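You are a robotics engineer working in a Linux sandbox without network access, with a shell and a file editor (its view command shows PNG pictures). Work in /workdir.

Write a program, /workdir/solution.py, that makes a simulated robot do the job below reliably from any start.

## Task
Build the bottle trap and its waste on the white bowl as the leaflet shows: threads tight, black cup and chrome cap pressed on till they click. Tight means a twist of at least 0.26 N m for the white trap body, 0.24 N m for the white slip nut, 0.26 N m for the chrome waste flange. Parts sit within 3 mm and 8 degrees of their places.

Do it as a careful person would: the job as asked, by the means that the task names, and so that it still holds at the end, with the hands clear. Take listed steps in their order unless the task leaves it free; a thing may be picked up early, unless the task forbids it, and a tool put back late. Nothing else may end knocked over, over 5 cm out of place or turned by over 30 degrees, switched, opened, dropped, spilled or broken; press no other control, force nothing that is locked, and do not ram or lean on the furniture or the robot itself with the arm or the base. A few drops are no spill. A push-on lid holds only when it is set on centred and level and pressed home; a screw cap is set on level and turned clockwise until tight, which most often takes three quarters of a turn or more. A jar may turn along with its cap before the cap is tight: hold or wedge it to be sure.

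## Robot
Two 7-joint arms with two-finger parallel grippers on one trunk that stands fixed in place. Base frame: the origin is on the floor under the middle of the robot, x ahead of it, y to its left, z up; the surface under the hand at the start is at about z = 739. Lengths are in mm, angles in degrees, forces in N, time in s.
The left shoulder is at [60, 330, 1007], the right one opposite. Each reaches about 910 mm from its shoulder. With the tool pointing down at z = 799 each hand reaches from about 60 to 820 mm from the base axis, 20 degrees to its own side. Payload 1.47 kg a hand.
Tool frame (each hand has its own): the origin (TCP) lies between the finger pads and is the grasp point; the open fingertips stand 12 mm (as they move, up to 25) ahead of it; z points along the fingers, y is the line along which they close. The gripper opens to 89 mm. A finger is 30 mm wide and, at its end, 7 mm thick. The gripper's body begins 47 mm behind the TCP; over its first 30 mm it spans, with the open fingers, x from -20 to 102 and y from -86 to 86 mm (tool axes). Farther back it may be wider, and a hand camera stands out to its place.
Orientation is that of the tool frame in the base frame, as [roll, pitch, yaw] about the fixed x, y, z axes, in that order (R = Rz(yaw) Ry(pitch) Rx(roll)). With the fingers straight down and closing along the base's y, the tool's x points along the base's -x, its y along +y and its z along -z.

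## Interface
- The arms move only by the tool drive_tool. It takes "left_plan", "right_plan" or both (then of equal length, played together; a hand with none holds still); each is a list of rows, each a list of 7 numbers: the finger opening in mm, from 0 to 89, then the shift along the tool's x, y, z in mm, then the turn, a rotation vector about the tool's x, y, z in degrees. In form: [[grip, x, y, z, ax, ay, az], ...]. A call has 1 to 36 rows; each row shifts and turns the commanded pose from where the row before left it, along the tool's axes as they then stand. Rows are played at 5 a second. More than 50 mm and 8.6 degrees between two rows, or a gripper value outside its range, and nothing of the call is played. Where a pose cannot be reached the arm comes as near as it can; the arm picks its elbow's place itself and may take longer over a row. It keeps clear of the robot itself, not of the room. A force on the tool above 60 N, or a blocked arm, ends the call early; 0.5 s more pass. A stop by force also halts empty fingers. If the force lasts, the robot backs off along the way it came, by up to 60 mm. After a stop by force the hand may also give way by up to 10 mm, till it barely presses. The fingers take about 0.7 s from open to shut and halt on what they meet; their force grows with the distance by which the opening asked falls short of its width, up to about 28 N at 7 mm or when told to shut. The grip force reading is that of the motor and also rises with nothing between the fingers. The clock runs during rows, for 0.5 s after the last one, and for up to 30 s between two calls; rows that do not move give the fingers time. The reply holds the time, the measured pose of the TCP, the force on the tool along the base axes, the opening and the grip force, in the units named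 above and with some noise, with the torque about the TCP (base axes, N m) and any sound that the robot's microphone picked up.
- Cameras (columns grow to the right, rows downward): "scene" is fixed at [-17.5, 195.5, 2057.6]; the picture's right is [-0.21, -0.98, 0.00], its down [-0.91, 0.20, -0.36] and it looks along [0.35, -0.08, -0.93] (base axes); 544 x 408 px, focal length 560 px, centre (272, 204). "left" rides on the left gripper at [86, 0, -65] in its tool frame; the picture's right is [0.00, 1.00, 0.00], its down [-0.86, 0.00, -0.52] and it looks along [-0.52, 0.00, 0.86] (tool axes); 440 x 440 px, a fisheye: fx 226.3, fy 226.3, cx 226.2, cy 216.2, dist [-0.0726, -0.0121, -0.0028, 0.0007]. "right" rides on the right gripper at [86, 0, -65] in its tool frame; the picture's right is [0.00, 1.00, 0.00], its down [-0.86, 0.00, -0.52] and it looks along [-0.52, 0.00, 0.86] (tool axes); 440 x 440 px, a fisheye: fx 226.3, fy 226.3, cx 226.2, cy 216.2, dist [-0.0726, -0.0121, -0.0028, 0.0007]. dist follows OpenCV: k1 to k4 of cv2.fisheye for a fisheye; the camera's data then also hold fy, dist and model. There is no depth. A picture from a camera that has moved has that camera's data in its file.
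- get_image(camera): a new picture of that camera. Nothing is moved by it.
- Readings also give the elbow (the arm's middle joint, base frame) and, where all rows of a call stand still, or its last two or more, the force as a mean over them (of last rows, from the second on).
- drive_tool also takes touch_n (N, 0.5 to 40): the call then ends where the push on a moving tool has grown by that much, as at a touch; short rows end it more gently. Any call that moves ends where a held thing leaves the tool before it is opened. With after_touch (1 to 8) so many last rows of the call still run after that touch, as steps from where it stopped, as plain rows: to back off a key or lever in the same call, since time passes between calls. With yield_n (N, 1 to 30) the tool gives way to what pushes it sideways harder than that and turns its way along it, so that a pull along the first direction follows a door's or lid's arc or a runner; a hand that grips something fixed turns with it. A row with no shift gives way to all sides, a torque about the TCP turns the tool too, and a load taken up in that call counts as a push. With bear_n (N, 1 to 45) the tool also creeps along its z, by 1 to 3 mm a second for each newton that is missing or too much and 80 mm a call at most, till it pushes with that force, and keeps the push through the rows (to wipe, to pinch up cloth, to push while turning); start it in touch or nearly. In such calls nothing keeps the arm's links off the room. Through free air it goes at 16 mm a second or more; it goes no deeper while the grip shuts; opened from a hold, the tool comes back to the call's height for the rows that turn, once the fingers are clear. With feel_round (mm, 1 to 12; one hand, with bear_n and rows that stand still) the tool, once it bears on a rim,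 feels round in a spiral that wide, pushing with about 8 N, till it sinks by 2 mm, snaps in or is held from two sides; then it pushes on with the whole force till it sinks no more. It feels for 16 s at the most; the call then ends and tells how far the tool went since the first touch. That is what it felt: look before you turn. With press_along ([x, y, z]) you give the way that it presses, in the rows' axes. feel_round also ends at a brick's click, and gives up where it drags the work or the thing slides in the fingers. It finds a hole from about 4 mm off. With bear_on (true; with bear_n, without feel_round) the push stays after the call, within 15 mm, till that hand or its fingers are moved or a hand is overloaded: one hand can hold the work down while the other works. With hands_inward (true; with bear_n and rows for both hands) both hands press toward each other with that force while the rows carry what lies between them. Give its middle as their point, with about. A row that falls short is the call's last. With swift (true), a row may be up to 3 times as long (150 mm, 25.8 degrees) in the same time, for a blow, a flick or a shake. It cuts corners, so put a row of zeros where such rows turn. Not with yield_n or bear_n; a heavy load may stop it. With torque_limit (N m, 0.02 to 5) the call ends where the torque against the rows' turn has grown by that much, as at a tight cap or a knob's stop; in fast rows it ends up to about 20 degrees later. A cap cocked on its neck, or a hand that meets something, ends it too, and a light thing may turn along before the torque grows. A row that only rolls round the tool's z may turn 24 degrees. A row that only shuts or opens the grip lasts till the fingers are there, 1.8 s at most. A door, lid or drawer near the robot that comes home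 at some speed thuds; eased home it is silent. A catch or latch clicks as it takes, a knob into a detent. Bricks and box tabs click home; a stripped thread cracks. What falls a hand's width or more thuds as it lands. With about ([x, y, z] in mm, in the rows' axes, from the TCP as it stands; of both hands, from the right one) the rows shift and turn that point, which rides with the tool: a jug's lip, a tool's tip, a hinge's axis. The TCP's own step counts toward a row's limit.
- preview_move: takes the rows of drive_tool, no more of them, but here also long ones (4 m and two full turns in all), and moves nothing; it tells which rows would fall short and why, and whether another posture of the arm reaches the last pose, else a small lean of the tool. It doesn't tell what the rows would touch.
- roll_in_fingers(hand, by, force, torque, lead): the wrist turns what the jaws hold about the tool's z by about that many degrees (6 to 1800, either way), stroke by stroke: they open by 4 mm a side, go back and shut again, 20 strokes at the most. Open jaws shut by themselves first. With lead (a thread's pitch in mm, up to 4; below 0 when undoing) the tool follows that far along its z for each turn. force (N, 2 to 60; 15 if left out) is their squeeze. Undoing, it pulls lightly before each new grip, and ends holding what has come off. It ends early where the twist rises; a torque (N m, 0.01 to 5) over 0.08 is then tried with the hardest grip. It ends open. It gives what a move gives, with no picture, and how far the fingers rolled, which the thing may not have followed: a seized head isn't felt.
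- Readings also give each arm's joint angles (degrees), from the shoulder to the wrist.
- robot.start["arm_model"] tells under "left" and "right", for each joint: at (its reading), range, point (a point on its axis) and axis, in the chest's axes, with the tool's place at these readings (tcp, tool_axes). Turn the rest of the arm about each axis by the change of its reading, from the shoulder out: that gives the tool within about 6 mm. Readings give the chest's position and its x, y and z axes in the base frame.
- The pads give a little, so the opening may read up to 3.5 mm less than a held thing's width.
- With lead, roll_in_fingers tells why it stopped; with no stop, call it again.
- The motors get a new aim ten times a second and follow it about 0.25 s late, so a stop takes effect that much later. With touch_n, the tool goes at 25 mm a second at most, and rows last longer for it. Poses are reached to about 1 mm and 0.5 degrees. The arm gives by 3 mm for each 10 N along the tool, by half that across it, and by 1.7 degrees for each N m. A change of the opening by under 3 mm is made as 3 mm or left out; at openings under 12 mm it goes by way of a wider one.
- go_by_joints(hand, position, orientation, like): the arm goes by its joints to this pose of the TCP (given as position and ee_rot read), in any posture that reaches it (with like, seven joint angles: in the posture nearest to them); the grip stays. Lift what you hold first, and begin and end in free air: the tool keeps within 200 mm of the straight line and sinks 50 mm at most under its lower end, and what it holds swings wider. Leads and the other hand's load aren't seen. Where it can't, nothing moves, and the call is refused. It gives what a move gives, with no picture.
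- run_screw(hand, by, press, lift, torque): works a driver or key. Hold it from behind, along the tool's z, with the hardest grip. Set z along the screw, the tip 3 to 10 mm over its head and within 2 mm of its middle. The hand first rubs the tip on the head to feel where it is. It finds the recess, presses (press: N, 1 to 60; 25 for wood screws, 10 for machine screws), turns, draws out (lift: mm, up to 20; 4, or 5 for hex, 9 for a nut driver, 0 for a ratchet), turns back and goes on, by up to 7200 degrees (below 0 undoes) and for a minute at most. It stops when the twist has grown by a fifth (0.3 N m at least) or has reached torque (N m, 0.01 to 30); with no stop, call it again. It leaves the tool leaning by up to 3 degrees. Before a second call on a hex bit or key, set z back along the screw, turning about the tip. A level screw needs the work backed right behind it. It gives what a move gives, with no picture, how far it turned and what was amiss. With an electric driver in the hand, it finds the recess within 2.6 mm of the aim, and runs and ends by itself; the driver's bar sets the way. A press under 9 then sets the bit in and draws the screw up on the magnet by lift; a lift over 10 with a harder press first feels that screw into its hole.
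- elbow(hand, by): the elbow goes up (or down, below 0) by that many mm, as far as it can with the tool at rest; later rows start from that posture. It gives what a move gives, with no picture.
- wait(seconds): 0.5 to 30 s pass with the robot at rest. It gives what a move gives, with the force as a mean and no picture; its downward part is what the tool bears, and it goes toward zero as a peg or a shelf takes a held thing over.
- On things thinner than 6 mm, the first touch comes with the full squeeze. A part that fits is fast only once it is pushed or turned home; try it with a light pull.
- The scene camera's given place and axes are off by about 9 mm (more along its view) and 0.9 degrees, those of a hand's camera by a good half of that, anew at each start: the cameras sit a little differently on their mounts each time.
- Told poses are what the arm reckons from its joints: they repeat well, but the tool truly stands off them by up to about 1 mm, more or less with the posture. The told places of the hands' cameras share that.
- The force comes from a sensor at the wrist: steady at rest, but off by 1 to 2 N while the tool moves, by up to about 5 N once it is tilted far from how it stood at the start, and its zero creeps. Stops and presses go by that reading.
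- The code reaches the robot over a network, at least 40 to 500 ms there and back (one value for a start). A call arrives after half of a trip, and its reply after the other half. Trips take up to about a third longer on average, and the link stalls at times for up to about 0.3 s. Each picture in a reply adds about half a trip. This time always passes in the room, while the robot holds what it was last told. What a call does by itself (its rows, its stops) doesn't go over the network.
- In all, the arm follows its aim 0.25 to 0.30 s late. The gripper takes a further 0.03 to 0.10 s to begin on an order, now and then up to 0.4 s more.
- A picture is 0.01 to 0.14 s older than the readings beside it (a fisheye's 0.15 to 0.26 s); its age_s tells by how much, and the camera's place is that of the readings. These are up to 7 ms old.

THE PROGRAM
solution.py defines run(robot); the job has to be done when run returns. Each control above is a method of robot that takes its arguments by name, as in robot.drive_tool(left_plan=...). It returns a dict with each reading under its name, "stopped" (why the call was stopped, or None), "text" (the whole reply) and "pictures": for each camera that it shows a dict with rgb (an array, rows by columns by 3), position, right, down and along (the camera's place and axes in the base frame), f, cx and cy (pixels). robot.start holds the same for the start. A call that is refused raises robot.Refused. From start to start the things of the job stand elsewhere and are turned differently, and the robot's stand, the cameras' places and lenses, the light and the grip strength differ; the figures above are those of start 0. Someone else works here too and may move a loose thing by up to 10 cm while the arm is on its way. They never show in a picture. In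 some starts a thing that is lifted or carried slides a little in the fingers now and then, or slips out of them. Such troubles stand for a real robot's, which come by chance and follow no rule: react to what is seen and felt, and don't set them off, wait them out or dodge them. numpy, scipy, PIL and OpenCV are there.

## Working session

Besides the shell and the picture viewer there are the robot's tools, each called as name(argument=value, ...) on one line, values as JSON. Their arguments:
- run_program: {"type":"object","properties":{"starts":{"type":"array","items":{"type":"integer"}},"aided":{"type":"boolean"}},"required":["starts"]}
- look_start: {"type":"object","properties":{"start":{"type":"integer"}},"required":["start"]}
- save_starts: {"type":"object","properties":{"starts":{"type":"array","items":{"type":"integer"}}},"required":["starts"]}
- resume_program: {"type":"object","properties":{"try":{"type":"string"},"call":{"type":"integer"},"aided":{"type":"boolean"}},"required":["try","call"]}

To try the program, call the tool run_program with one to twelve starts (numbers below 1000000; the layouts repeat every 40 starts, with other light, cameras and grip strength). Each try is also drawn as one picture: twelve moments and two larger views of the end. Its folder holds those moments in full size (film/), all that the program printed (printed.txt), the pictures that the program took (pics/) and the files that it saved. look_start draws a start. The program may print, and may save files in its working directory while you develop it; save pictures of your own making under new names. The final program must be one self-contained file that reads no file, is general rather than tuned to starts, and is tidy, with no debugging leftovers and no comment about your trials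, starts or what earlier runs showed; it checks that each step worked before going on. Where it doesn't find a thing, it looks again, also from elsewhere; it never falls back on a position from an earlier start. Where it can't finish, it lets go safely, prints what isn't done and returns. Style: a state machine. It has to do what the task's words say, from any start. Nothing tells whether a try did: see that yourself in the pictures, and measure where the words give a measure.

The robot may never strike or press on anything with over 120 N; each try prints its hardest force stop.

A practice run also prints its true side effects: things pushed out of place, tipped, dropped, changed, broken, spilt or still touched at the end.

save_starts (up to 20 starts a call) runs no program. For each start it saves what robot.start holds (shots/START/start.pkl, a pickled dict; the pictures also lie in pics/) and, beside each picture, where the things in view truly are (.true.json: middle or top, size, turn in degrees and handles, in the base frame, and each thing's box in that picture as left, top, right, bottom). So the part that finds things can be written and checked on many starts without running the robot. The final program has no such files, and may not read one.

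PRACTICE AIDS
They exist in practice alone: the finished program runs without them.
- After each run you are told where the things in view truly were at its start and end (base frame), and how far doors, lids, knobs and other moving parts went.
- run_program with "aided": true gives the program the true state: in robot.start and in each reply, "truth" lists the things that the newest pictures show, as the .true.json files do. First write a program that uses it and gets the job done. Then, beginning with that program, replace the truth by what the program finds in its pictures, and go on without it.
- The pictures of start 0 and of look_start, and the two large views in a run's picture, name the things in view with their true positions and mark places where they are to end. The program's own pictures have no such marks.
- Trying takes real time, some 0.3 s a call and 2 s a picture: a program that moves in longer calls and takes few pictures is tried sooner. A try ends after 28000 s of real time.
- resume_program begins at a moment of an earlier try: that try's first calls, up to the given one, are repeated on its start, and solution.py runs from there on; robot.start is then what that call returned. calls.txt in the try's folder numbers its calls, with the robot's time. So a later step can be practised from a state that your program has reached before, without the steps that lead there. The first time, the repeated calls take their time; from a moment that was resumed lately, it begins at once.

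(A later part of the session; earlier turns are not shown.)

```bash
cd /workdir; cat src/f_arm.py
```

```text
# -------------------------------------------------------------------- arms

MOST_GIVE = 38.0


class Setback(Exception):
    """A step didn't work out."""
    weight = 1


class Obstacle(Setback):
    """A hand has touched something where there should be room."""


class Knock(Obstacle):
    """An arm has run into something."""
    weight = 3


class Refusal(Setback):
    """The robot has refused a call, and nothing has moved."""


class Link:
    """The robot's controls, with their latest readings and the number of clicks heard."""

    def __init__(self, robot):
        self.robot, self.readings, self.clicks = robot, robot.start, 0

    def call(self, control, **arguments):
        try:
            reply = getattr(self.robot, control)(**arguments)
        except self.robot.Refused as refusal:
            raise Refusal(f"{control} was refused: {refusal}") from refusal
        if "left_position" in reply:
            self.readings = reply
        self.clicks += any(line.startswith("heard") and ("snap" in line or "click" in line)
                           for line in reply["text"].splitlines())
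        return reply


class Kinematics:
    """An arm's joints, for postures with the elbow up."""

    STIFFNESS = np.array([1.5, 1.5, 1.0, 1.0, 1.0, 0.8, 0.8]) * 1e6

    def __init__(self, model, chest):
        self.rest = np.array(model["at"])
        self.low, self.high = np.array(model["range"]).T
        self.points = apply(chest, model["point"])
        self.axes = unit(model["axis"]) @ chest[:3, :3].T
        axes = Rotation.from_matrix(np.transpose(model["tool_axes"])).as_matrix()
        self.tool = chest @ pose(model["tcp"], axes)
        self.shoulder = self.points[0]

    def forward(self, joints):
        """The tool's pose, and each joint's place and axis."""
        rotation, shift, points, axes = np.eye(3), np.zeros(3), [], []
        for point, axis, angle in zip(self.points, self.axes, joints - self.rest):
            points.append(rotation @ point + shift)
            axes.append(rotation @ axis)
            rotation = rotation @ turn(axis * angle)
            shift = points[-1] - rotation @ point
        return pose(shift, rotation) @ self.tool, np.array(points), np.array(axes)

    def limbs(self, joints):
        """The wrist and the forearm as balls: their centres and radii."""
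        tool, points, _ = self.forward(joints)
        centres = np.vstack([apply(tool, np.outer([-190, -220, -250], Z)), np.linspace(points[6], points[5], 4)[1:],
                             np.linspace(points[5], points[3], 9)[1:]])
        return centres, np.where(np.arange(len(centres)) < 3, 46, 62)

    def hull(self, joints):
        """Groups of points that wrap the wrist and the forearm."""
        ball = unit(np.mgrid[-1:2, -1:2, -1:2].reshape(3, -1).T)
        return [centre + radius * ball for centre, radius in zip(*self.limbs(joints))]

    def give(self, joints, force):
        """The shift and the turn by which the tool yields to a force."""
        tool, points, axes = self.forward(joints)
        levers, along = tool[:3, 3] - points, tool[:3, 2]
        bends = axes * (np.sum(np.cross(levers, force) * axes, axis=1) / self.STIFFNESS)[:, None]
        shift = np.cross(bends, levers).sum(axis=0) + 0.15 * (force + along * (force @ along))
        return shift, np.degrees(bends.sum(axis=0))

    def strain(self, joints, margin=0):
        """How awkward a posture is; infinite near a joint's limit or the trunk, stretched out, or with a low wrist."""
        tool, points, _ = self.forward(joints)
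        wrist, rise = points[5] - self.shoulder, points[5, 2] - tool[2, 3]
        spare = min(*joints - self.low, *self.high - joints, abs(joints[5]))
        if min(spare - 8, 642 - norm(wrist), norm(wrist[:2]) - 220, wrist[0] - 146, rise + 30) < margin:
            return np.inf
        excesses = [(norm(wrist) - 560) / 50, (300 - norm(wrist[:2])) / 50, (220 - wrist[0]) / 50,
                    (joints[0] - 45) / 25, abs(joints[4]) / 80, (30 - abs(joints[5])) / 15, 0.7 * (joints[5] < 0),
                    (joints[5] - 100) / 30, abs(joints[6]) / 140]
        return np.sum(np.maximum(excesses, 0) ** 2)

    def solve(self, target, seed=None):
        """Joint angles for a pose, near a seed if there is one; or None."""
        wrist, sense = apply(target, -247 * Z) - self.shoulder, np.sign(self.axes[0, 2])
        if norm(wrist) > 755:
            return None
        roll = wrap(heading(swing(target[:3, 2], -Z) @ target[:3, 0]) - heading(wrist))
        joints = np.array([sense * heading(wrist), 20, 0, 90, 0, 70, -sense * roll] if seed is None else seed)
        free = [0, 1, 3, 4, 5, 6]
        for _ in range(25):
            tool, points, axes = self.forward(joints)
            error = np.r_[(target[:3, 3] - tool[:3, 3]) / 5, turn_vector(target @ inverse(tool))]
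            if norm(error) < 0.05:
                if seed is None:
                    flipped = joints * [1, 1, 1, 1, 1, -1, 1] + [0, 0, 0, 0, 180, 0, 180]
                    seed = joints = min(wrap(joints), wrap(flipped), key=self.strain)
                return joints if self.strain(joints) < np.inf and np.abs(joints - seed).max() < 30 else None
            slopes = np.hstack([np.cross(axes, tool[:3, 3] - points) * np.radians(1) / 5, axes])[free]
            step = np.linalg.solve(slopes @ slopes.T + 1e-3 * np.eye(6), slopes @ error)
            joints[free] += step * min(1, 25 / np.abs(step).max())
            joints[3] = max(joints[3], 35)
        return None


class Arm:
    """One arm: its readings, the pose that it was last told, what it carries, and its camera."""

    def __init__(self, link, name):
        self.link, self.name = link, name
        start = link.robot.start
        chest = pose(start["chest position"], np.transpose(start["chest axes"]))
        self.kinematics = Kinematics(start["arm_model"][name], chest)
        self.calibration = Calibration()
        self.side = np.sign(self.kinematics.shoulder[1])
        self.home = pose(self.kinematics.shoulder + [300, 110 * self.side, 80], turn(Z * (180 + 20 * self.side)) @ DOWN)
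        self.aim, self.grip = self.tool, WIDEST
        self.mate, self.load, self.retreat = None, None, None

    def read(self, what):
        return np.array(self.link.readings[f"{self.name}_{what}"], float)

    @property
    def told_tool(self):
        return pose(self.read("position"), Rotation.from_euler("xyz", self.read("ee_rot"), degrees=True).as_matrix())

    @property
    def tool(self):
        return shifted(self.told_tool, self.calibration.offset)

    @property
    def joints(self):
        return self.read("joint angles")

    @property
    def gap(self):
        return float(self.read("finger_gap"))

    def hull(self):
        """Groups of points that wrap the hand, the wrist and the forearm."""
        shares = np.mgrid[0:1:5j, 0:1:5j, 0:1:6j].reshape(3, -1).T
        hand = [apply(self.tool, low + shares * (high - low)) for low, high in hand_boxes(self.gap)]
        return hand + self.kinematics.hull(self.joints)

    def has(self, hold):
        return abs(self.gap - hold.width) < 4

    def outward(self, point):
        return unit((point - self.kinematics.shoulder) * [1, 1, 0])

    def _ending(self, reply, is_guarded=False):
        """How a move ended: "done", "felt" at the touch or twist asked for, or "lost" as a thing left the tool."""
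        stopped = reply["stopped"] or ""
        short = apart(self.aim, self.tool)[0] if "out of reach" in reply["text"] else 0
        for arm in (self, self.mate) if stopped else (self,) if short else ():
            arm.aim = arm.tool
        if "left the tool" in stopped:
            return "lost"
        if "asked" in stopped or (is_guarded and "its limit" in stopped):
            return "felt"
        if stopped:
            raise (Knock if "its limit" in stopped else Setback)(f"the {self.name} arm was stopped: {stopped}")
        if short > 20:
            raise Setback(f"the {self.name} arm has fallen short")
        return "done"

    def play(self, poses, **guard):
        """Plays one row for each pose, and tells how that ended."""
        for start in range(0, len(poses), 36):
            rows = []
            for target in poses[start:start + 36]:
                step = inverse(self.aim) @ target
                shift, twist = step[:3, 3].round(1), turn_vector(step).round(1)
                rows.append([float(value) for value in (self.grip, *shift, *twist)])
                self.aim = self.aim @ pose(shift, turn(twist))
            reply = self.link.call("drive_tool", **{f"{self.name}_plan": rows}, **guard)
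            ending = self._ending(reply, bool(guard))
            if ending != "done":
                return ending
        return "done"

    def move(self, target, step=30.0, **guard):
        """Moves straight to a pose; tells if the guard ended the move."""
        for _ in range(6):
            distance, angle = apart(self.aim, target)
            count = int(max(distance / step, angle / 8.2)) + 1
            ending = self.play([between(self.aim, target, (row + 1) / count) for row in range(count)], **guard)
            if ending != "lost":
                return ending == "felt"
        raise Setback(f"the {self.name} arm is stopped again and again")

    def feel(self, target, step=2.2, force=4):
        """Moves slowly toward a pose; tells if it touched something on the way."""
        return self.move(target, step, touch_n=force)

    def reach_in(self, target):
        """Moves slowly to a pose at which the open fingers are round a part."""
        if self.feel(target, 5) and self.feel(target) and apart(self.tool, target)[0] > 3.5:
            raise Obstacle(f"the {self.name} hand has met something on its way")

    def roll(self, angle):
        count = int(abs(angle) / 23) + 1
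        self.play([self.aim @ pose(rotation=turn(Z * angle * (row + 1) / count)) for row in range(count)])

    def back_out(self):
        """Draws the arm back from its work, the way it came."""
        if self.retreat is not None:
            (place, direction), self.retreat = self.retreat, None
            distance = (place - self.aim[:3, 3]) @ direction
            if distance > 1:
                self.move(shifted(self.aim, distance * direction), 14)

    def swing_to(self, target, joints):
        """Goes to a pose and posture with all joints turning steadily; a wide arc is taken in halves."""
        postures = np.linspace(self.joints, joints, 9)
        poses = np.array([self.kinematics.forward(posture)[0] for posture in postures])
        way = poses[:, :3, 3]
        is_short = np.abs(joints - self.joints).max() < 20
        if norm(way - np.linspace(way[0], way[-1], 9)).max() < 140 and way[:, 2].min() > min(way[::8, 2]) - 35:
            try:
                return self._swing(target, joints)
            except Refusal:
                if is_short:
                    raise
        self.swing_to(poses[4], postures[4])
        return self.swing_to(target, joints)

    def _swing(self, target, joints):
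        angles = Rotation.from_matrix(target[:3, :3]).as_euler("xyz", degrees=True)
        for _ in range(3):
            reply = self.link.call("go_by_joints", hand=self.name, orientation=angles.tolist(), like=joints.tolist(),
                                   position=(target[:3, 3] - self.calibration.offset).tolist())
            self.aim = target
            if self._ending(reply) != "lost" and np.abs(joints - self.joints).max() < 30:
                return
        raise Setback(f"the {self.name} arm doesn't take the posture that it is told")

    def loaded(self, target, push, against=Z):
        """The aim that keeps the tool at a pose while it pushes against some direction."""
        shift, bend = self.kinematics.give(self.joints, against)
        push = min(push, MOST_GIVE / norm(shift))
        return pose(target[:3, 3] - push * shift, turn(-push * bend) @ target[:3, :3])

    def bear(self, push, tool):
        """Pushes down from where it is, keeping over a pose; returns the force that it meets."""
        self.move(self.loaded(pose([*tool[:2, 3], self.tool[2, 3]], tool[:3, :3]), push), 4)
        if push >= FULL_FORCE and self.read("contact_force")[2] < 43:
            along = unit(self.aim[:3, 3] - self.tool[:3, 3]) @ self.aim[:3, :3]
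            self.play([self.aim] * 4, bear_n=45, press_along=along.tolist())
        return self.read("contact_force")[2]

        if opening != self.grip:
            self.grip = opening
            try:
                self.move(self.aim)
            except Knock:  # a jolt as the fingers meet a part halts them
                self.move(self.aim)

    def settle(self):
        """Lets the unloaded arm come to rest; later moves are reckoned from where it then stands."""
        self.link.call("wait", seconds=0.5)
        self.aim = self.tool

    def look(self):
        self.settle()
        picture = self.link.call("get_image", camera=self.name)["pictures"][self.name]
        return View(picture, self.told_tool, self.gap, self.calibration)
```

```bash
cd /workdir; cat src/e_kit.py src/h_wrench.py; cat dev/seg.sh
```

```text
# ----------------------------------------------------------------- the kit

@dataclass(frozen=True)
class Hold:
    """A way to have the fingers on a part, in that part's frame."""
    height: float        # up to which the fingers reach along its axis
    width: float         # the opening at which they are on it
    clear: float         # the opening with which they come and go
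    grip: float = 0.0    # the opening that is asked for to hold it
    depth: float = 7.0   # how far behind their ends its axis crosses them; None: at their foremost corner
    leans: tuple = (0, 10, 20, -10, 30, -20, 45, -45, 60, -60, 75, 86, -75, -86)
    ease: float = 0.0    # by which spread fingers draw in before they push it on
    give: float = 0.025  # by which the pads yield to each newton
    corner: float = 12.0  # how far off the middle of a leaning finger's end its height is taken

    def tool(self, azimuth, lean):
        """The tool's pose; a positive lean lifts the camera."""
        rotation = turn(Z * azimuth) @ DOWN @ turn(Y * lean)
        tip = fingertip(self.width)
        corner = rotation @ [-self.corner * np.sign(lean * (90 - abs(lean))), 0, tip - 3]
        on_axis = corner if self.depth is None else rotation[:, 2] * (tip - self.depth)
        return pose([*-on_axis[:2], self.height - corner[2] + 3 * np.sign(90 - abs(lean))], rotation)


class PalmHold(Hold):
    """The gripper's body lies on a rim that the fingertips would slide off."""

    def tool(self, azimuth, lean):
        rotation = turn(Z * azimuth) @ DOWN @ turn(Y * lean)
        return pose(Z * (self.height + 18 * rotation[2, 0]) + PALM * rotation[:, 2], rotation)


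@dataclass(eq=False)
class Part:
    """A part of the kit. Its frame is at its foot, with z up as it is built in."""
    name: str
    shape: Shape
    tint: tuple             # see View.tints
    tilts: tuple            # at which it can lie about, the most usual first
    holds: tuple = ()       # to carry it
    entry: float = 0.0      # heights above the board: where it meets the stack,
    rest: float = 0.0       # where it comes to rest by itself,
    home: float = 0.0       # and where it belongs
    push: float = 0.0       # the most force with which the carrying fingers push it on
    settles: bool = False   # if that usually gets it home
    press: Hold = None      # to press it home,
    forces: tuple = ()      # with these forces in turn
    clicks: bool = False
    twist: Hold = None      # to screw it home,
    torque: float = 0.0     # to this torque at least
    pose: np.ndarray = None  # where it is, if that is known
    not_at: tuple = ()      # places where it seemed to be, but isn't
    turned: float = 0.0     # how far it has been screwed on

    @property
    def middle(self):
        return apply(self.pose, self.shape.middle)

    @property
    def skin(self):
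        return apply(self.pose, self.shape.skin)


def lathed(*section):
    return Shape(Lathe(section))


def from_inside(height, grip, *leans, ease=0.0):
    """A soft ring sits on spread fingers, upright or on their corners."""
    return Hold(height, grip, 0, grip, None, leans, ease)


def from_above(height, grip, clear):
    """The fingertips press on a part, and get off it before they leave."""
    return Hold(height, grip, clear, grip, None, (0, 5, 10, 15, 20, 25))


def with_palm(height):
    return PalmHold(height, WIDEST, WIDEST, WIDEST, leans=(0, 2, 4, 7, 10), give=0)


def from_below(height, width):
    """For a part that stands on its head."""
    return Hold(height, width, width + 16, leans=(135, -135, 120, -120))


def wedge_pose(side, lean):
    """The tool's pose on the bowl as the corners of the half open fingers meet its wall from some side."""
    rotation = turn(Z * 180) @ DOWN @ turn(-Y * lean)
    return pose(rotation=turn(Z * side)) @ pose([16, 0, 28] - rotation @ [-14, 0, fingertip(WEDGE_GAP) - 1], rotation)


WEDGE_GAP = 43.0
FULL_FORCE = 60.0
BOARD_HALF = np.array([320.0, 150.0])
BOARD_THICKNESS = 9.0
BOWL_ON_BOARD = 45 * Y
TALLEST = 99.0
THREAD_TURN = 1120.0
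HOLDER = lathed((27.5, 0), (35, 0), (35, 10), (27.5, 10))
PEG = lathed((0, 0), (12, 0), (12, 16), (0, 16)).skin + [-115, 79, 0]
OUTLET = Lathe([(0, 22), (16.3, 22), (16.3, 45), (17.6, 45), (17.6, 57.3), (14.4, 57.3), (14, 27), (0, 27)],
               pose(Z * 38, turn(Y * 90)))
BODY_BARREL = Hold(42, 52.5, 66)
BODY_COLLAR = Hold(20, 52.5, 66)
OUTLET_HOLD = Hold(32.7, 34.4, 56, leans=(40, 45, 30, 20))
CUP_HOLD = Hold(4, 47.6, 70, depth=10, leans=(-78,))


def make_kit():
    """The parts, in the leaflet's order."""
    return [
        Part("white trap bowl", lathed((0, 0), (27.2, 0), (27.1, 43), (25.8, 56), (24.3, 56), (24.1, 3), (0, 3)),
             (0, 0, -0.1), (0,), press=from_above(56, 44, 44), forces=(8,)),
        Part("green bowl seal", lathed((21.1, 0), (22.7, 0), (23.7, 6.7), (25.9, 6.9), (26, 9), (21.2, 9)),
             (-0.62, -0.3, -0.45), (0, 17), (from_inside(2, 19, 0), from_inside(2.5, 31, 45)),
             56, 54.3, 50, 54, True, from_inside(2, 19, 0, 5, 10), (22, 42, 54)),
        Part("white trap body",
             Shape(Lathe([(27.6, 0), (29.3, 0), (29.6, 15.3), (26.4, 19), (26, 58.6), (20.9, 64.7), (20.7, 84),
                          (17.2, 84), (16.5, 14), (26.3, 14)]), OUTLET),
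             (0, 0, 0.3), (95, -95, 107, -107, 84, -84, 119, -119, 0),
             (Hold(66, 41.5, 62, depth=10), Hold(98, 41.5, 62, depth=10, leans=(100, -100, 115, -115)),
              Hold(17, 59, 74, depth=10, leans=(95, -95, 110, -110, 125, -125))),
             59, 52, 44.3, twist=Hold(65, 41.5, 54, leans=(0, 10, 20)), torque=0.26),
        Part("grey inlet pipe",
             lathed((14, 0), (16.1, 0), (16, 82.3), (16.3, 82.3), (16.3, 90.3), (16, 90.3), (16, 95), (13.7, 95)),
             (0, 0.03, -0.35), (0, 90, 180), (Hold(75, 31.8, 48, depth=10), from_below(20, 31.8)),
             128.3, 124.5, 98, 14, False, with_palm(95), (20, 28, 36, 44, 52, FULL_FORCE)),
        Part("blue cone washer", lathed((16.7, 0), (19.4, 0), (20.8, 3), (20.9, 9), (16.1, 9)),
             (-0.48, 0.38, -0.15), (0, 20), (from_inside(2, 20, 45, ease=6),),
             193.3, 191.8, 125.3, 14, True, from_above(9, 36, 48), (9, 14, 22, 32, 42)),
        Part("white slip nut",
             lathed((22.4, 0), (24.6, 0), (24.8, 18.3), (23.6, 20), (16.6, 20), (17.1, 16.7), (21.7, 16.7)),
             (0, 0, 0.2), (0, 17, 90, 180), (Hold(7, 49.5, 64), from_below(15, 49.5)),
             193.3, 126, 118.3, twist=Hold(8, 49.5, 62, leans=(0, 10, 20)), torque=0.24),
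        Part("black waste cup",
             lathed((17.2, 0), (19.5, 0), (19.7, 12), (23.9, 18.5), (24.2, 41.3), (26, 41.5), (25.9, 46), (21.4, 46),
                    (20.5, 18), (17, 15)),
             (0, 0.02, -1.3), (0, 80, 180), (Hold(32, 51.2, 66, depth=10), from_below(37, 47.6)),
             193.3, 176.4, 174.8, 14, False, with_palm(46), (18, 28, 38, 46, 53, FULL_FORCE), clicks=True),
        Part("yellow basin gasket", lathed((26.5, 0), (28.9, 0), (28.9, 11), (20.9, 11), (20.7, 4.5), (26.5, 4.5)),
             (0.2, -1.05, 0.1), (0, 17), (from_inside(3.3, 19, 0), from_inside(3.8, 30.5, 45)),
             220.8, 216.5, 216.5, 0, True, with_palm(11), (6, 9, 14, 20)),
        Part("chrome waste flange",
             lathed((14, 0), (18.8, 0), (19.5, 24.5), (28.5, 24.5), (28.9, 31), (19.8, 32), (17.7, 28.7),
                    (17.3, 3.7), (13.5, 3.5)),
             (0, 0.03, -0.35), (0, 20, 68, 180), (Hold(23, 57.6, 72), from_below(18, 38)),
             227.9, 208, 202.3, twist=Hold(26.1, 57.6, 70, leans=(0, 5, 10, 15, 20), corner=2), torque=0.26),
        Part("teal hair catcher",
             lathed((0, 0), (16.6, 0), (16.8, 20), (14.4, 20), (14.8, 3), (4, 3), (3.8, 44), (0, 44)),
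             (-0.88, 0, -0.5), (0, 20, 90, 118), (Hold(31, 8, 26),),
             234, 205.5, 205.5, 0, True, from_above(43.3, 0, 0), (8,)),
        Part("chrome waste cap",
             lathed((4.5, 0), (8.3, 0), (8.3, 11.5), (25.3, 11.8), (25.8, 15.3), (15, 18), (0, 19), (0, 10), (4.5, 10)),
             (0, 0, 0), (0, 35, 65, 180), (Hold(7, 51.9, 66), from_below(10, 16.6)),
             249.5, 241.3, 239.8, 14, False, from_above(18, 0, 0), (18, 28, 38, 46, 53, FULL_FORCE), clicks=True),
    ]


# ---------------------------------------------------------------- screwing

class Wrench:
    """An arm that turns a part about the stack's axis, stroke by stroke. Angles count clockwise."""

    def __init__(self, pilot, part):
        self.part, self.hold, self.seat = part, part.twist, pilot.bench.on_stack(part.home)
        self.arm = pilot.nearer(pilot.bench.stack[0].middle)
        self.room = Room(pilot.bench, self.arm, [self.hold.clear], [part, *pilot.bench.stack])
        self.way_out = pilot.bench.way_over(part, self.hold)
        self.middle = heading(-self.arm.outward(self.seat[:3, 3]))
        self.lean, self.low, self.high = max(map(self._span, self.hold.leans), key=lambda span: span[2] - span[1])
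        if self.high - self.low < 35:
            raise Setback(f"there is no room to turn the {part.name}")
        self.azimuth, self.push, self.zero = self.high, None, 0.0
        pilot.approach(self.arm, self.seat @ self.hold.tool(self.azimuth, self.lean), self.way_out, self.hold.clear)

    def _span(self, lean):
        """A lean, with the lowest and the highest azimuth between which the hand can turn at it."""
        def possible(azimuth):
            return self.room.cost(self.seat @ self.hold.tool(azimuth, lean), self.way_out) < 12

        ways = [self.middle + sense * np.arange(0, 97 if lean else 145, 8) for sense in (-1, 1)]
        return lean, *([self.middle, *itertools.takewhile(possible, way)][-1] for way in ways)

    def place(self, ahead=0.0):
        """The tool's pose now, or some degrees further on."""
        height = np.interp(self.part.turned + ahead, [0, THREAD_TURN], [self.part.rest - self.part.home, 0])
        return shifted(self.seat, Z * height) @ self.hold.tool(self.azimuth - ahead, self.lean)

    def twist(self):
        """The torque about the axis, in N m."""
        lever = (self.arm.tool[:3, 3] - self.seat[:3, 3]) / 1000
        return (self.arm.read("wrist_torque") + np.cross(lever, self.arm.read("contact_force")))[2] - self.zero

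    def descend(self):
        self.arm.reach_in(self.place())

    def change_hold(self, hold):
        self.release()
        self.hold = hold
        self.arm.set_grip(hold.clear)
        self.descend()

    def release(self):
        if self.push is not None:
            self.arm.bear(0, self.place())
            self.arm.set_grip(self.hold.clear)
            self.push = None

    def go_round(self, azimuth):
        """Takes the open hand round the part to an azimuth."""
        self.release()
        angle = self.azimuth - azimuth
        if abs(angle) > 0.5 and self.lean:
            self.arm.play([self.place(step) for step in self._steps(angle, 8)])
        elif abs(angle) > 0.5:
            self.arm.roll(angle)
        self.azimuth = azimuth

    @staticmethod
    def _steps(angle, rate):
        return np.linspace(0, angle, int(abs(angle) / rate + 1.999))[1:]

    def bear(self, push):
        """Grips the part and bears down on it with some force."""
        if self.push is None:
            self.zero += self.twist()
            self.push = 0
            self.arm.set_grip(0)
            if not self.arm.has(self.hold):
                raise Setback(f"the fingers have missed the {self.part.name}")
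        if push != self.push:
            self.arm.move(self.arm.loaded(self.place(), push), 4)
            self.push = push

    def turn(self, angle, push=0, rate=8.0, **guard):
        """Turns the part while bearing down on it; tells if the guard ended that."""
        while abs(angle) > 1:
            start, end = (self.high, self.low)[::int(np.sign(angle))]
            if (self.azimuth - end) * np.sign(angle) < min(abs(angle), 30):
                self.go_round(start)
            self.bear(push)
            stroke = min(angle, self.azimuth - end, key=abs)
            ending = self.arm.play([self.arm.loaded(self.place(step), push) for step in self._steps(stroke, rate)],
                                   **guard)
            if ending != "done":
                stroke = stroke / 2 + wrap(self.azimuth - heading(self.arm.tool[:3, 1]) + 90 - stroke / 2)
                self.push = 0
            angle, self.azimuth = angle - stroke, self.azimuth - stroke
            self.part.turned = max(self.part.turned + stroke, 0)
            self.part.pose = turned(self.part.pose, turn(-Z * stroke), self.seat[:3, 3])
            if ending == "felt":
                return True
        return False

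    def run_on(self, push, beyond):
        """Screws the part on, slowly near the thread's end, till the twist rises or some way beyond that end."""
        drift = 0.006 * self.lean  # of the torque reading, as a leaning hand goes round
        if not self.turn(max(THREAD_TURN - 60 - self.part.turned, 0), push, torque_limit=0.15 + drift):
            self.turn(max(THREAD_TURN - self.part.turned, 0) + beyond, push, 2.5, torque_limit=0.1 + drift / 2)
        elif self.part.turned < THREAD_TURN / 2:
            self.turn(-self.part.turned - 45, push)
            raise Setback(f"the thread of the {self.part.name} has jammed")

    def nip(self, push, most):
        """Tightens in small steps till the twist is ample or the fingers slip; tells if the part is tight."""
        twists, steady, tight = [0, 0], [0], self.part.torque
        while most > 0 and steady[-1] < tight + 0.11 and max(steady[:-6], default=0) < tight + 0.04:
            step = 1.5 if twists[-1] > 0.12 else 3.0
            self.turn(step, push)
            twists.append(self.twist())
            steady.append(min(twists[-2:]))
            most -= step
        return max(steady) > tight + 0.02


# seg.sh RUN from to
awk -v a="$2" -v b="$3" '/^==/{n=$4} /^    \./{n=$2} n>=a && n<=b' /workdir/runs/$1/log.txt | sed -e 's/stopped in row/row/; s/([a-z]* hand)//; s/ j3=-\?[0-9]*//; s/  */ /g' | cut -c1-${4:-150}
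```

```bash
cd /workdir/dev; grep -n '^==' ../runs/055_start3029/log.txt | cut -c1-170 | sed -n 1,70p
```

```text
1:== calibrate seal 0 0s real 0
49:== survey seal 74 113s real 121
75:== choose seal 113 173s real 253
76:== locate seal 113 173s real 253
83:== grasp seal 121 204s real 284
96:== set_on seal 131 218s real 302
113:== check seal 145 238s real 345
117:== choose seal 151 245s real 352
118:== locate body 151 245s real 352
125:== grasp body 159 258s real 368
138:== set_on body 169 274s real 388
152:== screw body 180 293s real 420
221:== check body 239 430s real 792
227:== aim_outlet body 246 440s real 801
237:== check body 253 459s real 840
243:== choose body 260 467s real 848
244:== locate pipe 260 467s real 848
249:== grasp pipe 266 478s real 859
261:== set_on pipe 275 492s real 874
275:== press pipe 286 506s real 902
294:== check pipe 304 531s real 965
299:== choose pipe 310 537s real 972
300:== locate washer 310 537s real 972
306:== grasp washer 317 548s real 981
311:== recover washer 321 553s real 988
312:== choose washer 321 553s real 988
313:== locate washer 321 553s real 988
320:== recover washer 327 563s real 997
321:== inspect washer 327 563s real 997
340:== choose washer 335 574s real 1008
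341:== survey washer 335 574s real 1008
366:== choose washer 376 634s real 1079
367:== locate washer 376 634s real 1079
374:== grasp washer 384 655s real 1099
387:== set_on washer 394 669s real 1117
402:== check washer 406 684s real 1150
407:== choose washer 412 691s real 1159
408:== locate nut 412 691s real 1159
415:== grasp nut 420 703s real 1173
427:== set_on nut 429 716s real 1194
439:== screw nut 438 736s real 1226
490:== check nut 479 829s real 1574
496:== aim_outlet nut 486 839s real 1583
505:== check nut 492 853s real 1607
511:== choose nut 499 863s real 1615
512:== locate cup 499 863s real 1615
519:== grasp cup 507 877s real 1627
531:== set_on cup 516 889s real 1644
545:== press cup 527 906s real 1682
554:== check cup 535 918s real 1706
559:== choose cup 541 925s real 1713
560:== locate gasket 541 925s real 1713
568:== grasp gasket 550 942s real 1727
581:== set_on gasket 560 956s real 1746
593:== check gasket 569 968s real 1767
598:== choose gasket 575 976s real 1775
599:== locate flange 575 976s real 1775
605:== grasp flange 582 987s real 1787
617:== set_on flange 591 1000s real 1801
629:== screw flange 600 1014s real 1828
677:== check flange 639 1105s real 2273
683:== choose flange 646 1114s real 2282
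684:== locate catcher 646 1114s real 2282
691:== grasp catcher 654 1125s real 2291
704:== set_on catcher 664 1137s real 2303
768:== recover catcher 724 1221s real 2648
770:== set_down catcher 725 1222s real 2652
778:== choose catcher 732 1236s real 2689
779:== locate catcher 732 1236s real 2689
786:== recover catcher 738 1242s real 2695
```

```bash
cd /workdir/dev; sh seg.sh 055_start3029 660 735 190 | head -100
```

```text
 . 660 1133s l reach_in<grasp 10 [ 443.1 -110.8 797.8] F [1.4 0.7 1.2] Tz -0.01 g 26.1 
 . 661 1134s l set_grip<grasp 1 [ 443. -110.7 797.7] F [1.3 0.5 1. ] Tz -0.01 g 7.9 
 . 662 1136s l back_out<grasp 4 [ 443.4 -110.1 846.5] F [1.1 0.5 0.4] Tz 0.00 g 7.9 
 fit see_load catcher 0.88 moved [0.1 0.1 0. ] 
 fit see_load catcher 0.91 moved [ 0.3 -0.2 0.9] 
 fit see_load catcher 0.91 moved [ 0.3 -0.2 0.9] 
 load left lean 0 State.SET_ON
== set_on catcher 664 1137s real 2303
 . 665 1140s l go<approach 4 [ 428.4 -179.4 917.7] F [1.1 0.4 0.8] Tz -0.02 g 7.9 
 . 666 1142s l go<approach J [ 475. 72.5 1068.1] F [1.7 1. 0.6] Tz -0.01 g 7.9 dq8
 . 667 1144s l go<approach 2 [ 476. 73.9 1048.2] F [0.9 0.5 1. ] Tz -0.02 g 7.9 
 fit see_load catcher 0.83 moved [ 0. -0. -0.] 
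 fit see_load catcher 0.84 moved [-0.2 0.1 -0.7] 
 fit see_load catcher 0.84 moved [-0.2 0.1 -0.7] 
 support 0.76 [ 0.5 -0.2 -0.1] 
 . 670 1146s l set_on<run 3 [ 475.9 73.3 1036. ] F [1.4 0.8 0.8] Tz 0.00 g 7.9 
 . 671 1149s l lower<set_on 17 [ 476.5 73.4 1022. ] F [1. 0.8 1.9] Tz -0.01 g 7.9 row 10 : TOUCH
 . 672 1150s l lower<set_on 10 [ 476.3 73.3 1022. ] F [1.2 0.7 1.9] Tz 0.01 g 7.6 row 4 : TOUCH
 . 673 1152s l lower<set_on 2 [ 477.4 73.8 1023.2] F [ 1.4 0.9 -1.3] Tz 0.00 g 7.6 
 . 674 1153s l lower<set_on 11 [ 478.1 73.1 1021.9] F [0.7 1. 1.3] Tz -0.01 g 7.6 row 5 : TOUCH
 . 675 1154s l lower<set_on 2 [ 476. 74.8 1023. ] F [ 1.1 0.8 -0.9] Tz -0.01 g 7.6 
 . 676 1156s l lower<set_on 11 [ 476.6 74.4 1022.1] F [1.5 0.4 1.4] Tz 0.00 g 7.6 row 6 : TOUCH
 . 677 1157s l lower<set_on 2 [ 474.2 75. 1022.9] F [ 1.2 0.8 -0.9] Tz 0.00 g 7.6 
 . 678 1159s l lower<set_on 11 [ 475.8 74.2 1022.3] F [1.7 0.5 1.8] Tz 0.00 g 7.6 row 5 : TOUCH
 . 679 1160s l lower<set_on 2 [ 474.8 73.8 1022.6] F [ 1.4 0.9 -1. ] Tz 0.00 g 7.6 
 . 680 1162s l lower<set_on 11 [ 475.3 73.7 1021.5] F [1.5 1.1 1.1] Tz -0.02 g 7.6 row 6 : TOUCH
 . 681 1163s l lower<set_on 2 [ 476.1 72.7 1022.6] F [ 1.3 0.6 -1.2] Tz -0.01 g 7.6 
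 . 682 1164s l lower<set_on 11 [ 476.5 72.1 1022.2] F [1.2 0.9 0.6] Tz 0.00 g 7.6 row 5 : TOUCH
 . 683 1165s l lower<set_on 2 [ 478. 74.1 1023. ] F [ 1.4 0.8 -1.6] Tz 0.00 g 7.6 
 . 684 1167s l lower<set_on 11 [ 478.7 74. 1022.4] F [1.4 0.6 0.7] Tz -0.01 g 7.6 row 5 : TOUCH
 . 685 1168s l lower<set_on 2 [ 477. 75.2 1023.5] F [ 1.4 0.8 -1.5] Tz 0.00 g 7.6 
 . 686 1170s l lower<set_on 11 [ 477.6 74.9 1022.1] F [0.9 0.5 0.9] Tz -0.01 g 7.6 row 5 : TOUCH
 . 687 1171s l lower<set_on 2 [ 475.8 75.4 1023.3] F [ 1.5 0.5 -1.4] Tz 0.00 g 7.6 
 . 688 1172s l lower<set_on 11 [ 476.5 74.9 1022.2] F [1.1 0.5 1.3] Tz 0.01 g 7.6 row 5 : TOUCH
 . 689 1174s l lower<set_on 2 [ 475. 75.5 1023.4] F [ 1.7 0.4 -1.3] Tz -0.01 g 7.6 
 . 690 1175s l lower<set_on 11 [ 475.6 74.9 1021.9] F [1.1 0.7 1.2] Tz 0.00 g 7.6 row 5 : TOUCH
 . 691 1176s l lower<set_on 2 [ 474. 75.3 1023.1] F [ 1.2 1.1 -1.1] Tz -0.01 g 7.6 
 . 692 1178s l lower<set_on 11 [ 474.8 74.9 1022. ] F [1.5 0.3 0.9] Tz 0.00 g 7.6 row 5 : TOUCH
 . 693 1179s l lower<set_on 2 [ 474.5 73. 1022.8] F [ 1.6 0.6 -1.4] Tz -0.01 g 7.6 
 . 694 1181s l lower<set_on 11 [ 474.8 72.5 1022.1] F [1.1 0.8 0.7] Tz 0.00 g 7.6 row 5 : TOUCH
 . 695 1182s l lower<set_on 2 [ 474.8 72.6 1023.1] F [ 1.4 0.5 -1.2] Tz -0.01 g 7.6 
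 . 696 1183s l lower<set_on 11 [ 475.9 72. 1022. ] F [1.8 0.8 0.6] Tz -0.01 g 7.6 row 5 : TOUCH
 . 697 1184s l lower<set_on 2 [ 475.7 72.1 1023. ] F [ 1.8 0.6 -1.2] Tz 0.00 g 7.6 
 . 698 1186s l lower<set_on 11 [ 476.8 71.8 1022.2] F [1.4 0.9 0.9] Tz -0.01 g 7.6 row 5 : TOUCH
 . 699 1187s l lower<set_on 2 [ 477.2 72.6 1023.5] F [ 1.8 0.6 -1.1] Tz -0.01 g 7.6 
 . 700 1189s l lower<set_on 11 [ 477.5 71.9 1022.1] F [1.4 0.3 0.9] Tz 0.00 g 7.6 row 5 : TOUCH
 . 701 1190s l lower<set_on 2 [ 479.1 74.1 1023.5] F [ 1.8 -0.2 -1.3] Tz -0.01 g 7.6 
 . 702 1192s l lower<set_on 11 [ 479.1 73.9 1022.1] F [1.1 0.3 0.6] Tz -0.02 g 7.6 row 5 : TOUCH
 . 703 1193s l lower<set_on 2 [ 478.7 75.2 1023.4] F [ 1.6 0.2 -1.4] Tz 0.00 g 7.6 
 . 704 1194s l lower<set_on 11 [ 479. 75.3 1022.2] F [1.5 0.2 0.2] Tz 0.00 g 7.6 row 5 : TOUCH
 . 705 1195s l lower<set_on 2 [ 477.7 76. 1023.8] F [ 1.6 0.1 -1. ] Tz 0.00 g 7.6 
 . 706 1197s l lower<set_on 11 [ 477.4 75.9 1022.1] F [1.6 0. 1.8] Tz -0.01 g 7.6 row 5 : TOUCH
 . 707 1198s l lower<set_on 2 [ 476.1 77.2 1022.9] F [ 1.8 0.2 -0.1] Tz 0.00 g 7.6 
 . 708 1200s l lower<set_on 11 [ 476.8 76.1 1021.6] F [1.5 0.7 0.7] Tz 0.00 g 7.6 row 5 : TOUCH
 . 709 1201s l lower<set_on 2 [ 474.7 76. 1023.5] F [1.6 0.7 0. ] Tz 0.00 g 7.6 
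 . 710 1202s l lower<set_on 11 [ 475.1 76.2 1021.7] F [1.8 1.1 1.1] Tz -0.01 g 7.6 row 5 : TOUCH
 . 711 1204s l lower<set_on 2 [ 473.1 75.2 1023.2] F [ 1.6 1.1 -0.2] Tz -0.01 g 7.6 
 . 712 1205s l lower<set_on 11 [ 474.1 75.2 1021.8] F [1.4 0.8 1.5] Tz -0.01 g 7.6 row 5 : TOUCH
 . 713 1206s l lower<set_on 2 [ 473.2 74.3 1023.1] F [ 1.7 0.6 -0.2] Tz -0.01 g 7.6 
 . 714 1208s l lower<set_on 11 [ 472.7 74. 1022.1] F [1.8 1.5 1.1] Tz -0.01 g 7.6 row 5 : TOUCH
 . 715 1209s l lower<set_on 2 [ 474. 72.3 1022.8] F [ 1.5 0.8 -0.6] Tz -0.01 g 7.6 
 . 716 1211s l lower<set_on 11 [ 474.4 72.5 1022. ] F [2. 1.3 1.1] Tz -0.01 g 7.6 row 5 : TOUCH
 . 717 1212s l lower<set_on 2 [ 474.5 71. 1023.5] F [ 1.4 0.9 -0.3] Tz 0.00 g 7.6 
 . 718 1213s l lower<set_on 11 [ 474.7 71.3 1022.1] F [1.7 0.8 1.1] Tz 0.01 g 7.6 row 5 : TOUCH
 . 719 1214s l lower<set_on 2 [ 475.6 70.6 1023.8] F [ 1.4 0.9 -0.2] Tz 0.00 g 7.6 
 . 720 1216s l lower<set_on 11 [ 476.4 70.6 1022.2] F [2. 0.8 0.9] Tz -0.02 g 7.6 row 5 : TOUCH
 . 721 1217s l lower<set_on 2 [ 477. 70.9 1023.7] F [ 1.2 1. -0.4] Tz 0.00 g 7.6 
 . 722 1219s l lower<set_on 11 [ 478. 70.5 1022. ] F [1.2 0.4 1.2] Tz -0.01 g 7.6 row 5 : TOUCH
 . 723 1220s l lower<set_on 2 [ 477.6 72.5 1023.4] F [ 1.2 0.7 -0.5] Tz 0.00 g 7.6 
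 . 724 1221s l lower<set_on 11 [ 478.5 72.1 1022.2] F [0.8 0.5 1. ] Tz -0.01 g 7.6 row 5 : TOUCH
SET_ON: the teal hair catcher doesn't go on
== recover catcher 724 1221s real 2648
 . 725 1222s l back_out<recover 2 [ 478. 73.1 1048.4] F [ 1.5 0.4 -0.3] Tz -0.02 g 7.6 
== set_down catcher 725 1222s real 2652
 . 726 1224s l go<approach 1 [ 478. 72.8 1067.7] F [ 1. 0.5 -0.2] Tz 0.00 g 7.6 
 . 727 1226s l go<approach J [ 487.8 -180.9 918.2] F [1. 0.5 0.2] Tz -0.01 g 7.9 dq2 heard: thud, thud
 . 728 1229s l go<approach 7 [ 482.9 -111.4 846.6] F [1.2 0.7 0.7] Tz 0.00 g 7.9 
 . 729 1230s l set_down<run 2 [ 483.5 -111.4 819.2] F [1. 0.9 0.5] Tz -0.01 g 7.9 
 . 730 1234s l set_down<run 12 [ 483.7 -111.6 798.7] F [1. 1.3 1.3] Tz 0.00 g 7.9 row 12 : TOUCH
 . 731 1235s l set_grip<let_go 1 [ 483.8 -111.5 798.8] F [1.6 1.2 1.1] Tz 0.01 g 25.7 
 . 732 1236s l back_out<let_go 4 [ 483.4 -111.7 847. ] F [1. 0.8 0.4] Tz 0.00 g 25.7 
== choose catcher 732 1236s real 2689
== locate catcher 732 1236s real 2689
 . 733 1237s l go<look_at 1 [ 482.8 -111.2 858.5] F [1.1 0.8 0.8] Tz -0.01 g 25.7 
```

```bash
cd /workdir/dev; sh seg.sh 055_start3029 275 310 170 | head -50; sh seg.sh 055_start3029 394 412 170 | head -30; sh seg.sh 055_start3029 516 646 170 | grep -v 'go<\|go_round\|set_grip' | head -90
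```

```text
== set_on pipe 275 492s real 874
 . 276 494s l go<approach 3 [261.1 171.3 963.8] F [0.5 0.5 0.4] Tz 0.05 g 31.7 
 . 277 496s l go<approach J [ 481.1 73.7 1009.4] F [0.4 0.4 0.3] Tz 0.03 g 31.7 dq0
 . 278 497s l go<approach 2 [480.9 73.6 989.7] F [0.7 0.7 0.5] Tz 0.06 g 31.7 
 fit see_load pipe 0.81 moved [0. 0.2 0. ] 
 fit see_load pipe 0.81 moved [-0.2 0.4 -0.4] 
 fit see_load pipe 0.81 moved [-0.2 0.4 -0.4] 
 support 0.77 [ 0.5 0.2 -0.1] 
 . 281 500s l set_on<run 3 [480.9 73.7 977.6] F [0.6 0.6 0.5] Tz 0.05 g 31.7 
 . 282 502s l lower<set_on 5 [480.9 73.7 970. ] F [0.7 0.5 0.9] Tz 0.05 g 31.7 row 5 : TOUCH
 . 283 503s l bear<push_on 3 [480.9 73.6 969.8] F [ 1.5 0. 12.5] Tz 0.04 g 31.7 
 . 284 504s l bear<push_on 2 [481. 74.1 970. ] F [0.8 0.3 1. ] Tz 0.05 g 31.7 
 . 285 505s l set_grip<let_go 1 [480.9 74. 970. ] F [0.7 0.5 0.8] Tz 0.05 g 47.5 
 . 286 506s l back_out<let_go 3 [ 480.6 74.2 1004.5] F [0.3 0.9 0.4] Tz 0.05 g 47.5 
== press pipe 286 506s real 902
 . 287 508s l set_grip<go 1 [ 480.6 74.1 1004.5] F [0.4 0.6 0.4] Tz 0.04 g 88.4 
 . 288 509s l go<approach J [ 476.4 74.3 1003.6] F [0.6 0.5 0.6] Tz 0.01 g 88.4 dq2
 . 289 511s l go<approach 4 [476. 74.9 943.2] F [0.8 0.7 0.4] Tz 0.02 g 88.4 
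 . 291 513s l press_home<press 1 [476.9 74.8 938.8] F [0.8 0.6 0.6] Tz 0.01 g 88.4 
 . 292 516s l press_with<press_home 25 [477. 74.7 915.7] F [0.7 0.8 1.1] Tz 0.02 g 88.4 row 12 : TOUCH
 . 293 518s l bear<press_with 4 [476.4 75.2 914.4] F [ 1.7 0.1 16.7] Tz 0.03 g 88.4 
 . 294 519s l bear<press_with 2 [476.3 75.3 912.8] F [ 0.9 0.4 23.4] Tz 0.02 g 88.4 
 . 295 520s l bear<press_with 2 [476.1 75.3 910.8] F [ 1.3 0.6 29.1] Tz 0.01 g 88.4 
 . 296 520s l bear<press_with 1 [476.2 75. 910.1] F [ 0.6 1.2 31. ] Tz 0.02 g 88.4 
 . 297 522s l bear<press_with 2 [476. 75.5 904.2] F [ 1. 0.4 31.6] Tz 0.02 g 88.4 
 . 298 523s l bear<press_with 2 [476. 75.5 899.1] F [ 1.4 0.6 32.2] Tz 0.01 g 88.4 
 . 299 524s l bear<press_with 2 [476. 75.7 894.8] F [ 0.4 0.2 33. ] Tz 0.00 g 88.4 
 . 300 525s l bear<press_with 2 [476.2 75.6 890.6] F [ 0.3 1.5 33. ] Tz 0.00 g 88.4 
 . 301 526s l bear<press_with 2 [476.1 75.6 888.8] F [-1. 0.9 36.7] Tz 0.01 g 88.4 
 . 302 527s l bear<press_with 2 [476.5 75.1 888.6] F [-1.3 2.1 46.9] Tz 0.00 g 88.4 
 . 303 529s l bear<press_home 9 [476.2 75.8 888.9] F [0.8 0.2 1.6] Tz 0.00 g 88.4 
 . 304 531s l back_out<press_home 4 [476.1 75.4 943.6] F [0.6 0.9 0.5] Tz 0.01 g 88.4 
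 pressed pipe -0.4 clicks 0
== check pipe 304 531s real 965
 . 305 532s l go<look_at J [476.3 75. 991.5] F [0.6 0.2 0.3] Tz 0.00 g 88.4 dq3
 . 308 536s l go<look_at J [476.1 74.6 991.1] F [0.3 0.8 0.4] Tz 0.01 g 88.4 dq6
 outlet 0.74 yaw 300 
 fit find_on_stack pipe 0.84 moved [-0. -0.4 -0.4] 
== choose pipe 310 537s real 972
== locate washer 310 537s real 972
== set_on washer 394 669s real 1117
 . 395 671s l go<approach 3 [344.8 229.3 900.7] F [0.5 0.1 0.9] Tz 0.04 g 19.1 
 . 396 672s l go<approach J [ 474.1 67.7 1002. ] F [0.6 0.2 0.4] Tz 0.04 g 19.1 dq1
 . 397 674s l go<approach 2 [474.2 68.1 981. ] F [0.5 0.1 0.8] Tz 0.05 g 19.1 
 fit see_load washer 0.87 moved [-0. -0.1 0. ] 
 fit see_load washer 0.90 moved [ 0. -0.1 0.3] 
 fit see_load washer 0.71 moved [ -0.8 -3.2 -10. ] 
 support 0.76 [ 0.2 -0.1 0. ] 
 . 400 676s l set_on<run 3 [474. 68.9 969.1] F [0.6 0.1 0.7] Tz 0.05 g 19.1 
 . 401 678s l lower<set_on 4 [474.5 68.5 960.7] F [0.8 0.2 2.9] Tz 0.07 g 20.1 
 . 402 679s l set_grip<push_on 1 [474.3 68.4 960.2] F [ 0.7 0. -0.3] Tz 0.05 g 13.5 
 . 403 680s l bear<push_on 2 [474.4 69.6 957. ] F [0.8 0.1 6.2] Tz 0.04 g 13.5 
 . 404 681s l bear<push_on 2 [474.3 68.6 956.8] F [0.6 0.2 1.1] Tz 0.03 g 13.5 
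 . 405 683s l set_grip<let_go 1 [474.3 68.6 956.9] F [0.8 0.1 0.4] Tz 0.06 g 0.0 
 . 406 684s l back_out<let_go 3 [474.1 69.1 999.2] F [0.8 0.2 0.6] Tz 0.06 g 0.0 
== check washer 406 684s real 1150
 . 407 686s l go<look_at J [476.4 74.8 991. ] F [0.8 0.3 0.2] Tz 0.01 g 0.0 dq2
 . 410 690s l go<look_at J [488. 67.2 989.1] F [1. 0. 0.5] Tz 0.03 g 0.0 dq2
 outlet 0.80 yaw 301 
 fit find_on_stack washer 0.89 moved [ 0.1 0.3 -0.8] 
== choose washer 412 691s real 1159
== locate nut 412 691s real 1159
== set_on cup 516 889s real 1644
 fit see_load cup 0.80 moved [-0.2 -0.4 0.1] 
 fit see_load cup 0.83 moved [ 0. -0.4 0.4] 
 fit see_load cup 0.83 moved [ 0. -0.4 0.4] 
 support 0.78 [ 0.4 -0.8 0. ] 
 . 522 898s r set_on<run 3 [477.6 76.4 993.9] F [1.2 0.2 0. ] Tz 0.02 g 51.2 
 . 523 901s r lower<set_on 11 [477.6 76.4 972.6] F [ 1.1 -0.3 0.8] Tz 0.01 g 51.2 row 11 : TOUCH
 . 524 902s r bear<push_on 3 [477.5 76.2 972.2] F [ 0.6 -1.1 12.5] Tz 0.02 g 51.2 
 . 525 904s r bear<push_on 3 [477.4 76.3 972.6] F [ 1.2 -0.2 0.5] Tz 0.01 g 51.2 
 . 527 906s r back_out<let_go 3 [ 477.4 76. 1008.1] F [ 1.1 0.2 -0.3] Tz 0.01 g 66.0 
== press cup 527 906s real 1682
 . 531 911s r press_home<press 1 [476.5 74.9 940.7] F [ 0.8 0.3 -0.4] Tz 0.01 g 88.8 
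 . 532 914s r press_with<press_home 14 [477.5 75.4 917.5] F [ 0.8 -0.1 0.3] Tz 0.01 g 88.8 row 14 : TOUCH
 . 533 916s r bear<press_with 4 [476.5 74.5 915.9] F [ 2.1 0.5 13.9] Tz 0.01 g 88.8 heard: snap
 . 534 917s r bear<press_home 3 [476.3 74.3 916.1] F [1.3 0.2 1.9] Tz 0.01 g 88.8 
 . 535 918s r back_out<press_home 3 [475.5 74.3 945.7] F [ 1. 0.2 -0.4] Tz 0.01 g 88.8 
 pressed cup -0.2 clicks 1
== check cup 535 918s real 1706
 outlet 0.85 yaw 272 
 fit find_on_stack cup 0.88 moved [-0.2 -0.8 0.1] 
== choose cup 541 925s real 1713
== locate gasket 541 925s real 1713
 refine gasket 0.90 
 fit is_at gasket 0.88 moved [-0. 0.4 -0. ] 
== grasp gasket 550 942s real 1727
 fit is_at gasket 0.87 moved [ 0.2 -0.3 0. ] 
 refine gasket 0.88 
 . 556 952s r reach_in<grasp 10 [527.7 -28.1 772.7] F [ 1.4 -1.3 0.4] Tz 0.04 g 0.0 
 . 558 955s r back_out<grasp 4 [527.5 -29.6 820.1] F [ 1.3 -0.7 -0.1] Tz 0.06 g 30.4 
 fit see_load gasket 0.83 moved [ 0.9 -1.2 0. ] 
 fit see_load gasket 0.85 moved [ 1.1 -1.5 -0.4] 
 fit see_load gasket 0.85 moved [ 1.1 -1.5 -0.4] 
 load right lean 45 State.SET_ON
== set_on gasket 560 956s real 1746
 fit see_load gasket 0.85 moved [ 0. 0. -0.] 
 fit see_load gasket 0.86 moved [ 0.1 0. -0.2] 
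 fit see_load gasket 0.86 moved [ 0.1 0. -0.2] 
 support 0.80 [-0. -0.1 0. ] 
 . 566 964s r set_on<run 3 [479.5 68.9 997.9] F [ 1.3 -1.2 0.2] Tz 0.06 g 30.4 
 . 567 966s r lower<set_on 6 [480.1 69.5 989.3] F [ 1.4 -1. 0.9] Tz 0.08 g 30.4 row 6 : TOUCH
 . 569 968s r back_out<let_go 3 [ 479.7 69.5 1024.6] F [ 1.4 -0.9 0.4] Tz 0.08 g 0.0 
== check gasket 569 968s real 1767
 outlet 0.85 yaw 274 
 fit find_on_stack gasket 0.90 moved [0.2 0.2 0.4] 
== choose gasket 575 976s real 1775
== locate flange 575 976s real 1775
 refine flange 0.81 
 fit is_at flange 0.80 moved [ 0. -0.1 -0. ] 
== grasp flange 582 987s real 1787
 fit is_at flange 0.82 moved [-0.2 -0.3 0. ] 
 refine flange 0.80 
 . 587 996s r reach_in<grasp 10 [354. -42.6 785.6] F [ 0.9 -0.3 -0.3] Tz 0.01 g 71.9 
 . 589 999s r back_out<grasp 4 [353.7 -43.5 834.2] F [ 0.7 0.3 -1.1] Tz 0.01 g 57.8 
 fit see_load flange 0.79 moved [-0.3 -1.3 0.3] 
 fit see_load flange 0.81 moved [-1.1 -4. -1.1] 
 fit see_load flange 0.69 moved [ -2.8 -10.2 -11.8] 
 load right lean 0 State.SET_ON
== set_on flange 591 1000s real 1801
 fit see_load flange 0.82 moved [ 0.5 0.6 -0. ] 
 fit see_load flange 0.84 moved [1.9 1.7 1.3] 
 fit see_load flange 0.79 moved [0.7 1. 0.5] 
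 support 0.88 [-0.3 -0. 0.1] 
 . 597 1008s r set_on<run 3 [ 477. 75.1 1017.5] F [ 0.8 0.2 -0.6] Tz 0.02 g 57.8 
 . 598 1012s r lower<set_on 13 [476.9 75.3 993.8] F [0.5 0. 0.5] Tz 0.02 g 57.8 row 13 : TOUCH
 . 600 1014s r back_out<let_go 3 [ 476.9 74.9 1030.3] F [ 0.7 0.1 -0.7] Tz 0.02 g 71.6 
== screw flange 600 1014s real 1828
 wrench left 0 4.356320129359261 292.35632012935923
 . 606 1028s r reach_in<screw_held 10 [482.7 64.1 940.1] F [ 2.5 -1.4 0.7] Tz 0.23 g 71.6 
 . 608 1032s l reach_in<descend 7 [476.1 74.1 998.5] F [1.1 0.3 0.8] Tz 0.01 g 69.6 
 twist 0.01 turned 0
 . 610 1035s l bear<turn 1 [476.1 73.8 998.7] F [1. 1.1 6.9] Tz 0.00 g 57.8 
 . 611 1043s l turn<run_on 36 [477. 75. 996.8] F [1.7 1.6 6.6] Tz 0.03 g 57.8 
 . 612 1044s l bear<release 1 [476.8 74.7 996.9] F [2.3 2.3 1.3] Tz 0.01 g 57.8 
 twist -0.01 turned 288
 . 616 1051s l bear<turn 2 [476.2 73.6 997.5] F [1.3 0. 7.7] Tz -0.01 g 58.1 
 . 617 1059s l turn<run_on 36 [477.4 74.7 995.8] F [1.5 2.7 7.8] Tz 0.02 g 58.1 
 . 618 1060s l bear<release 2 [477.2 74.7 995.9] F [3.3 2.2 1.8] Tz 0.02 g 58.1 
 twist 0.01 turned 576
 . 622 1067s l bear<turn 2 [476.4 73.8 996.3] F [1.9 0. 7.4] Tz 0.00 g 57.8 
 . 623 1075s l turn<run_on 36 [476.3 75. 994.8] F [2.3 1.4 6.4] Tz 0.02 g 57.8 
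 . 624 1076s l bear<release 2 [476.7 74.7 994.9] F [3.3 1.9 1.1] Tz 0.02 g 57.8 
 twist -0.02 turned 864
 . 628 1083s l bear<turn 2 [476.2 73.8 994.6] F [1.2 0. 6.1] Tz -0.01 g 57.1 
 . 629 1089s l turn<run_on 25 [476.1 74.9 993.3] F [-0.9 3.2 7.6] Tz 0.02 g 57.1 
 . 630 1094s l turn<run_on 36 [476.4 75.4 993.1] F [1.1 0.8 1.1] Tz -0.19 g 57.1 row 26 : the torque grew by the amount asked
 . 631 1095s l bear<turn 1 [476.5 74.8 993. ] F [0.9 2.3 5.4] Tz -0.17 g 57.1 
 . 632 1096s l turn<nip 1 [477.2 74.9 993.1] F [0.7 1.5 5.7] Tz 0.23 g 57.1 
 twist 0.24 turned 1123
 . 633 1097s l turn<nip 1 [476.8 74.9 993.1] F [1.1 1.8 5.5] Tz 0.38 g 57.1 
 twist 0.39 turned 1124
```

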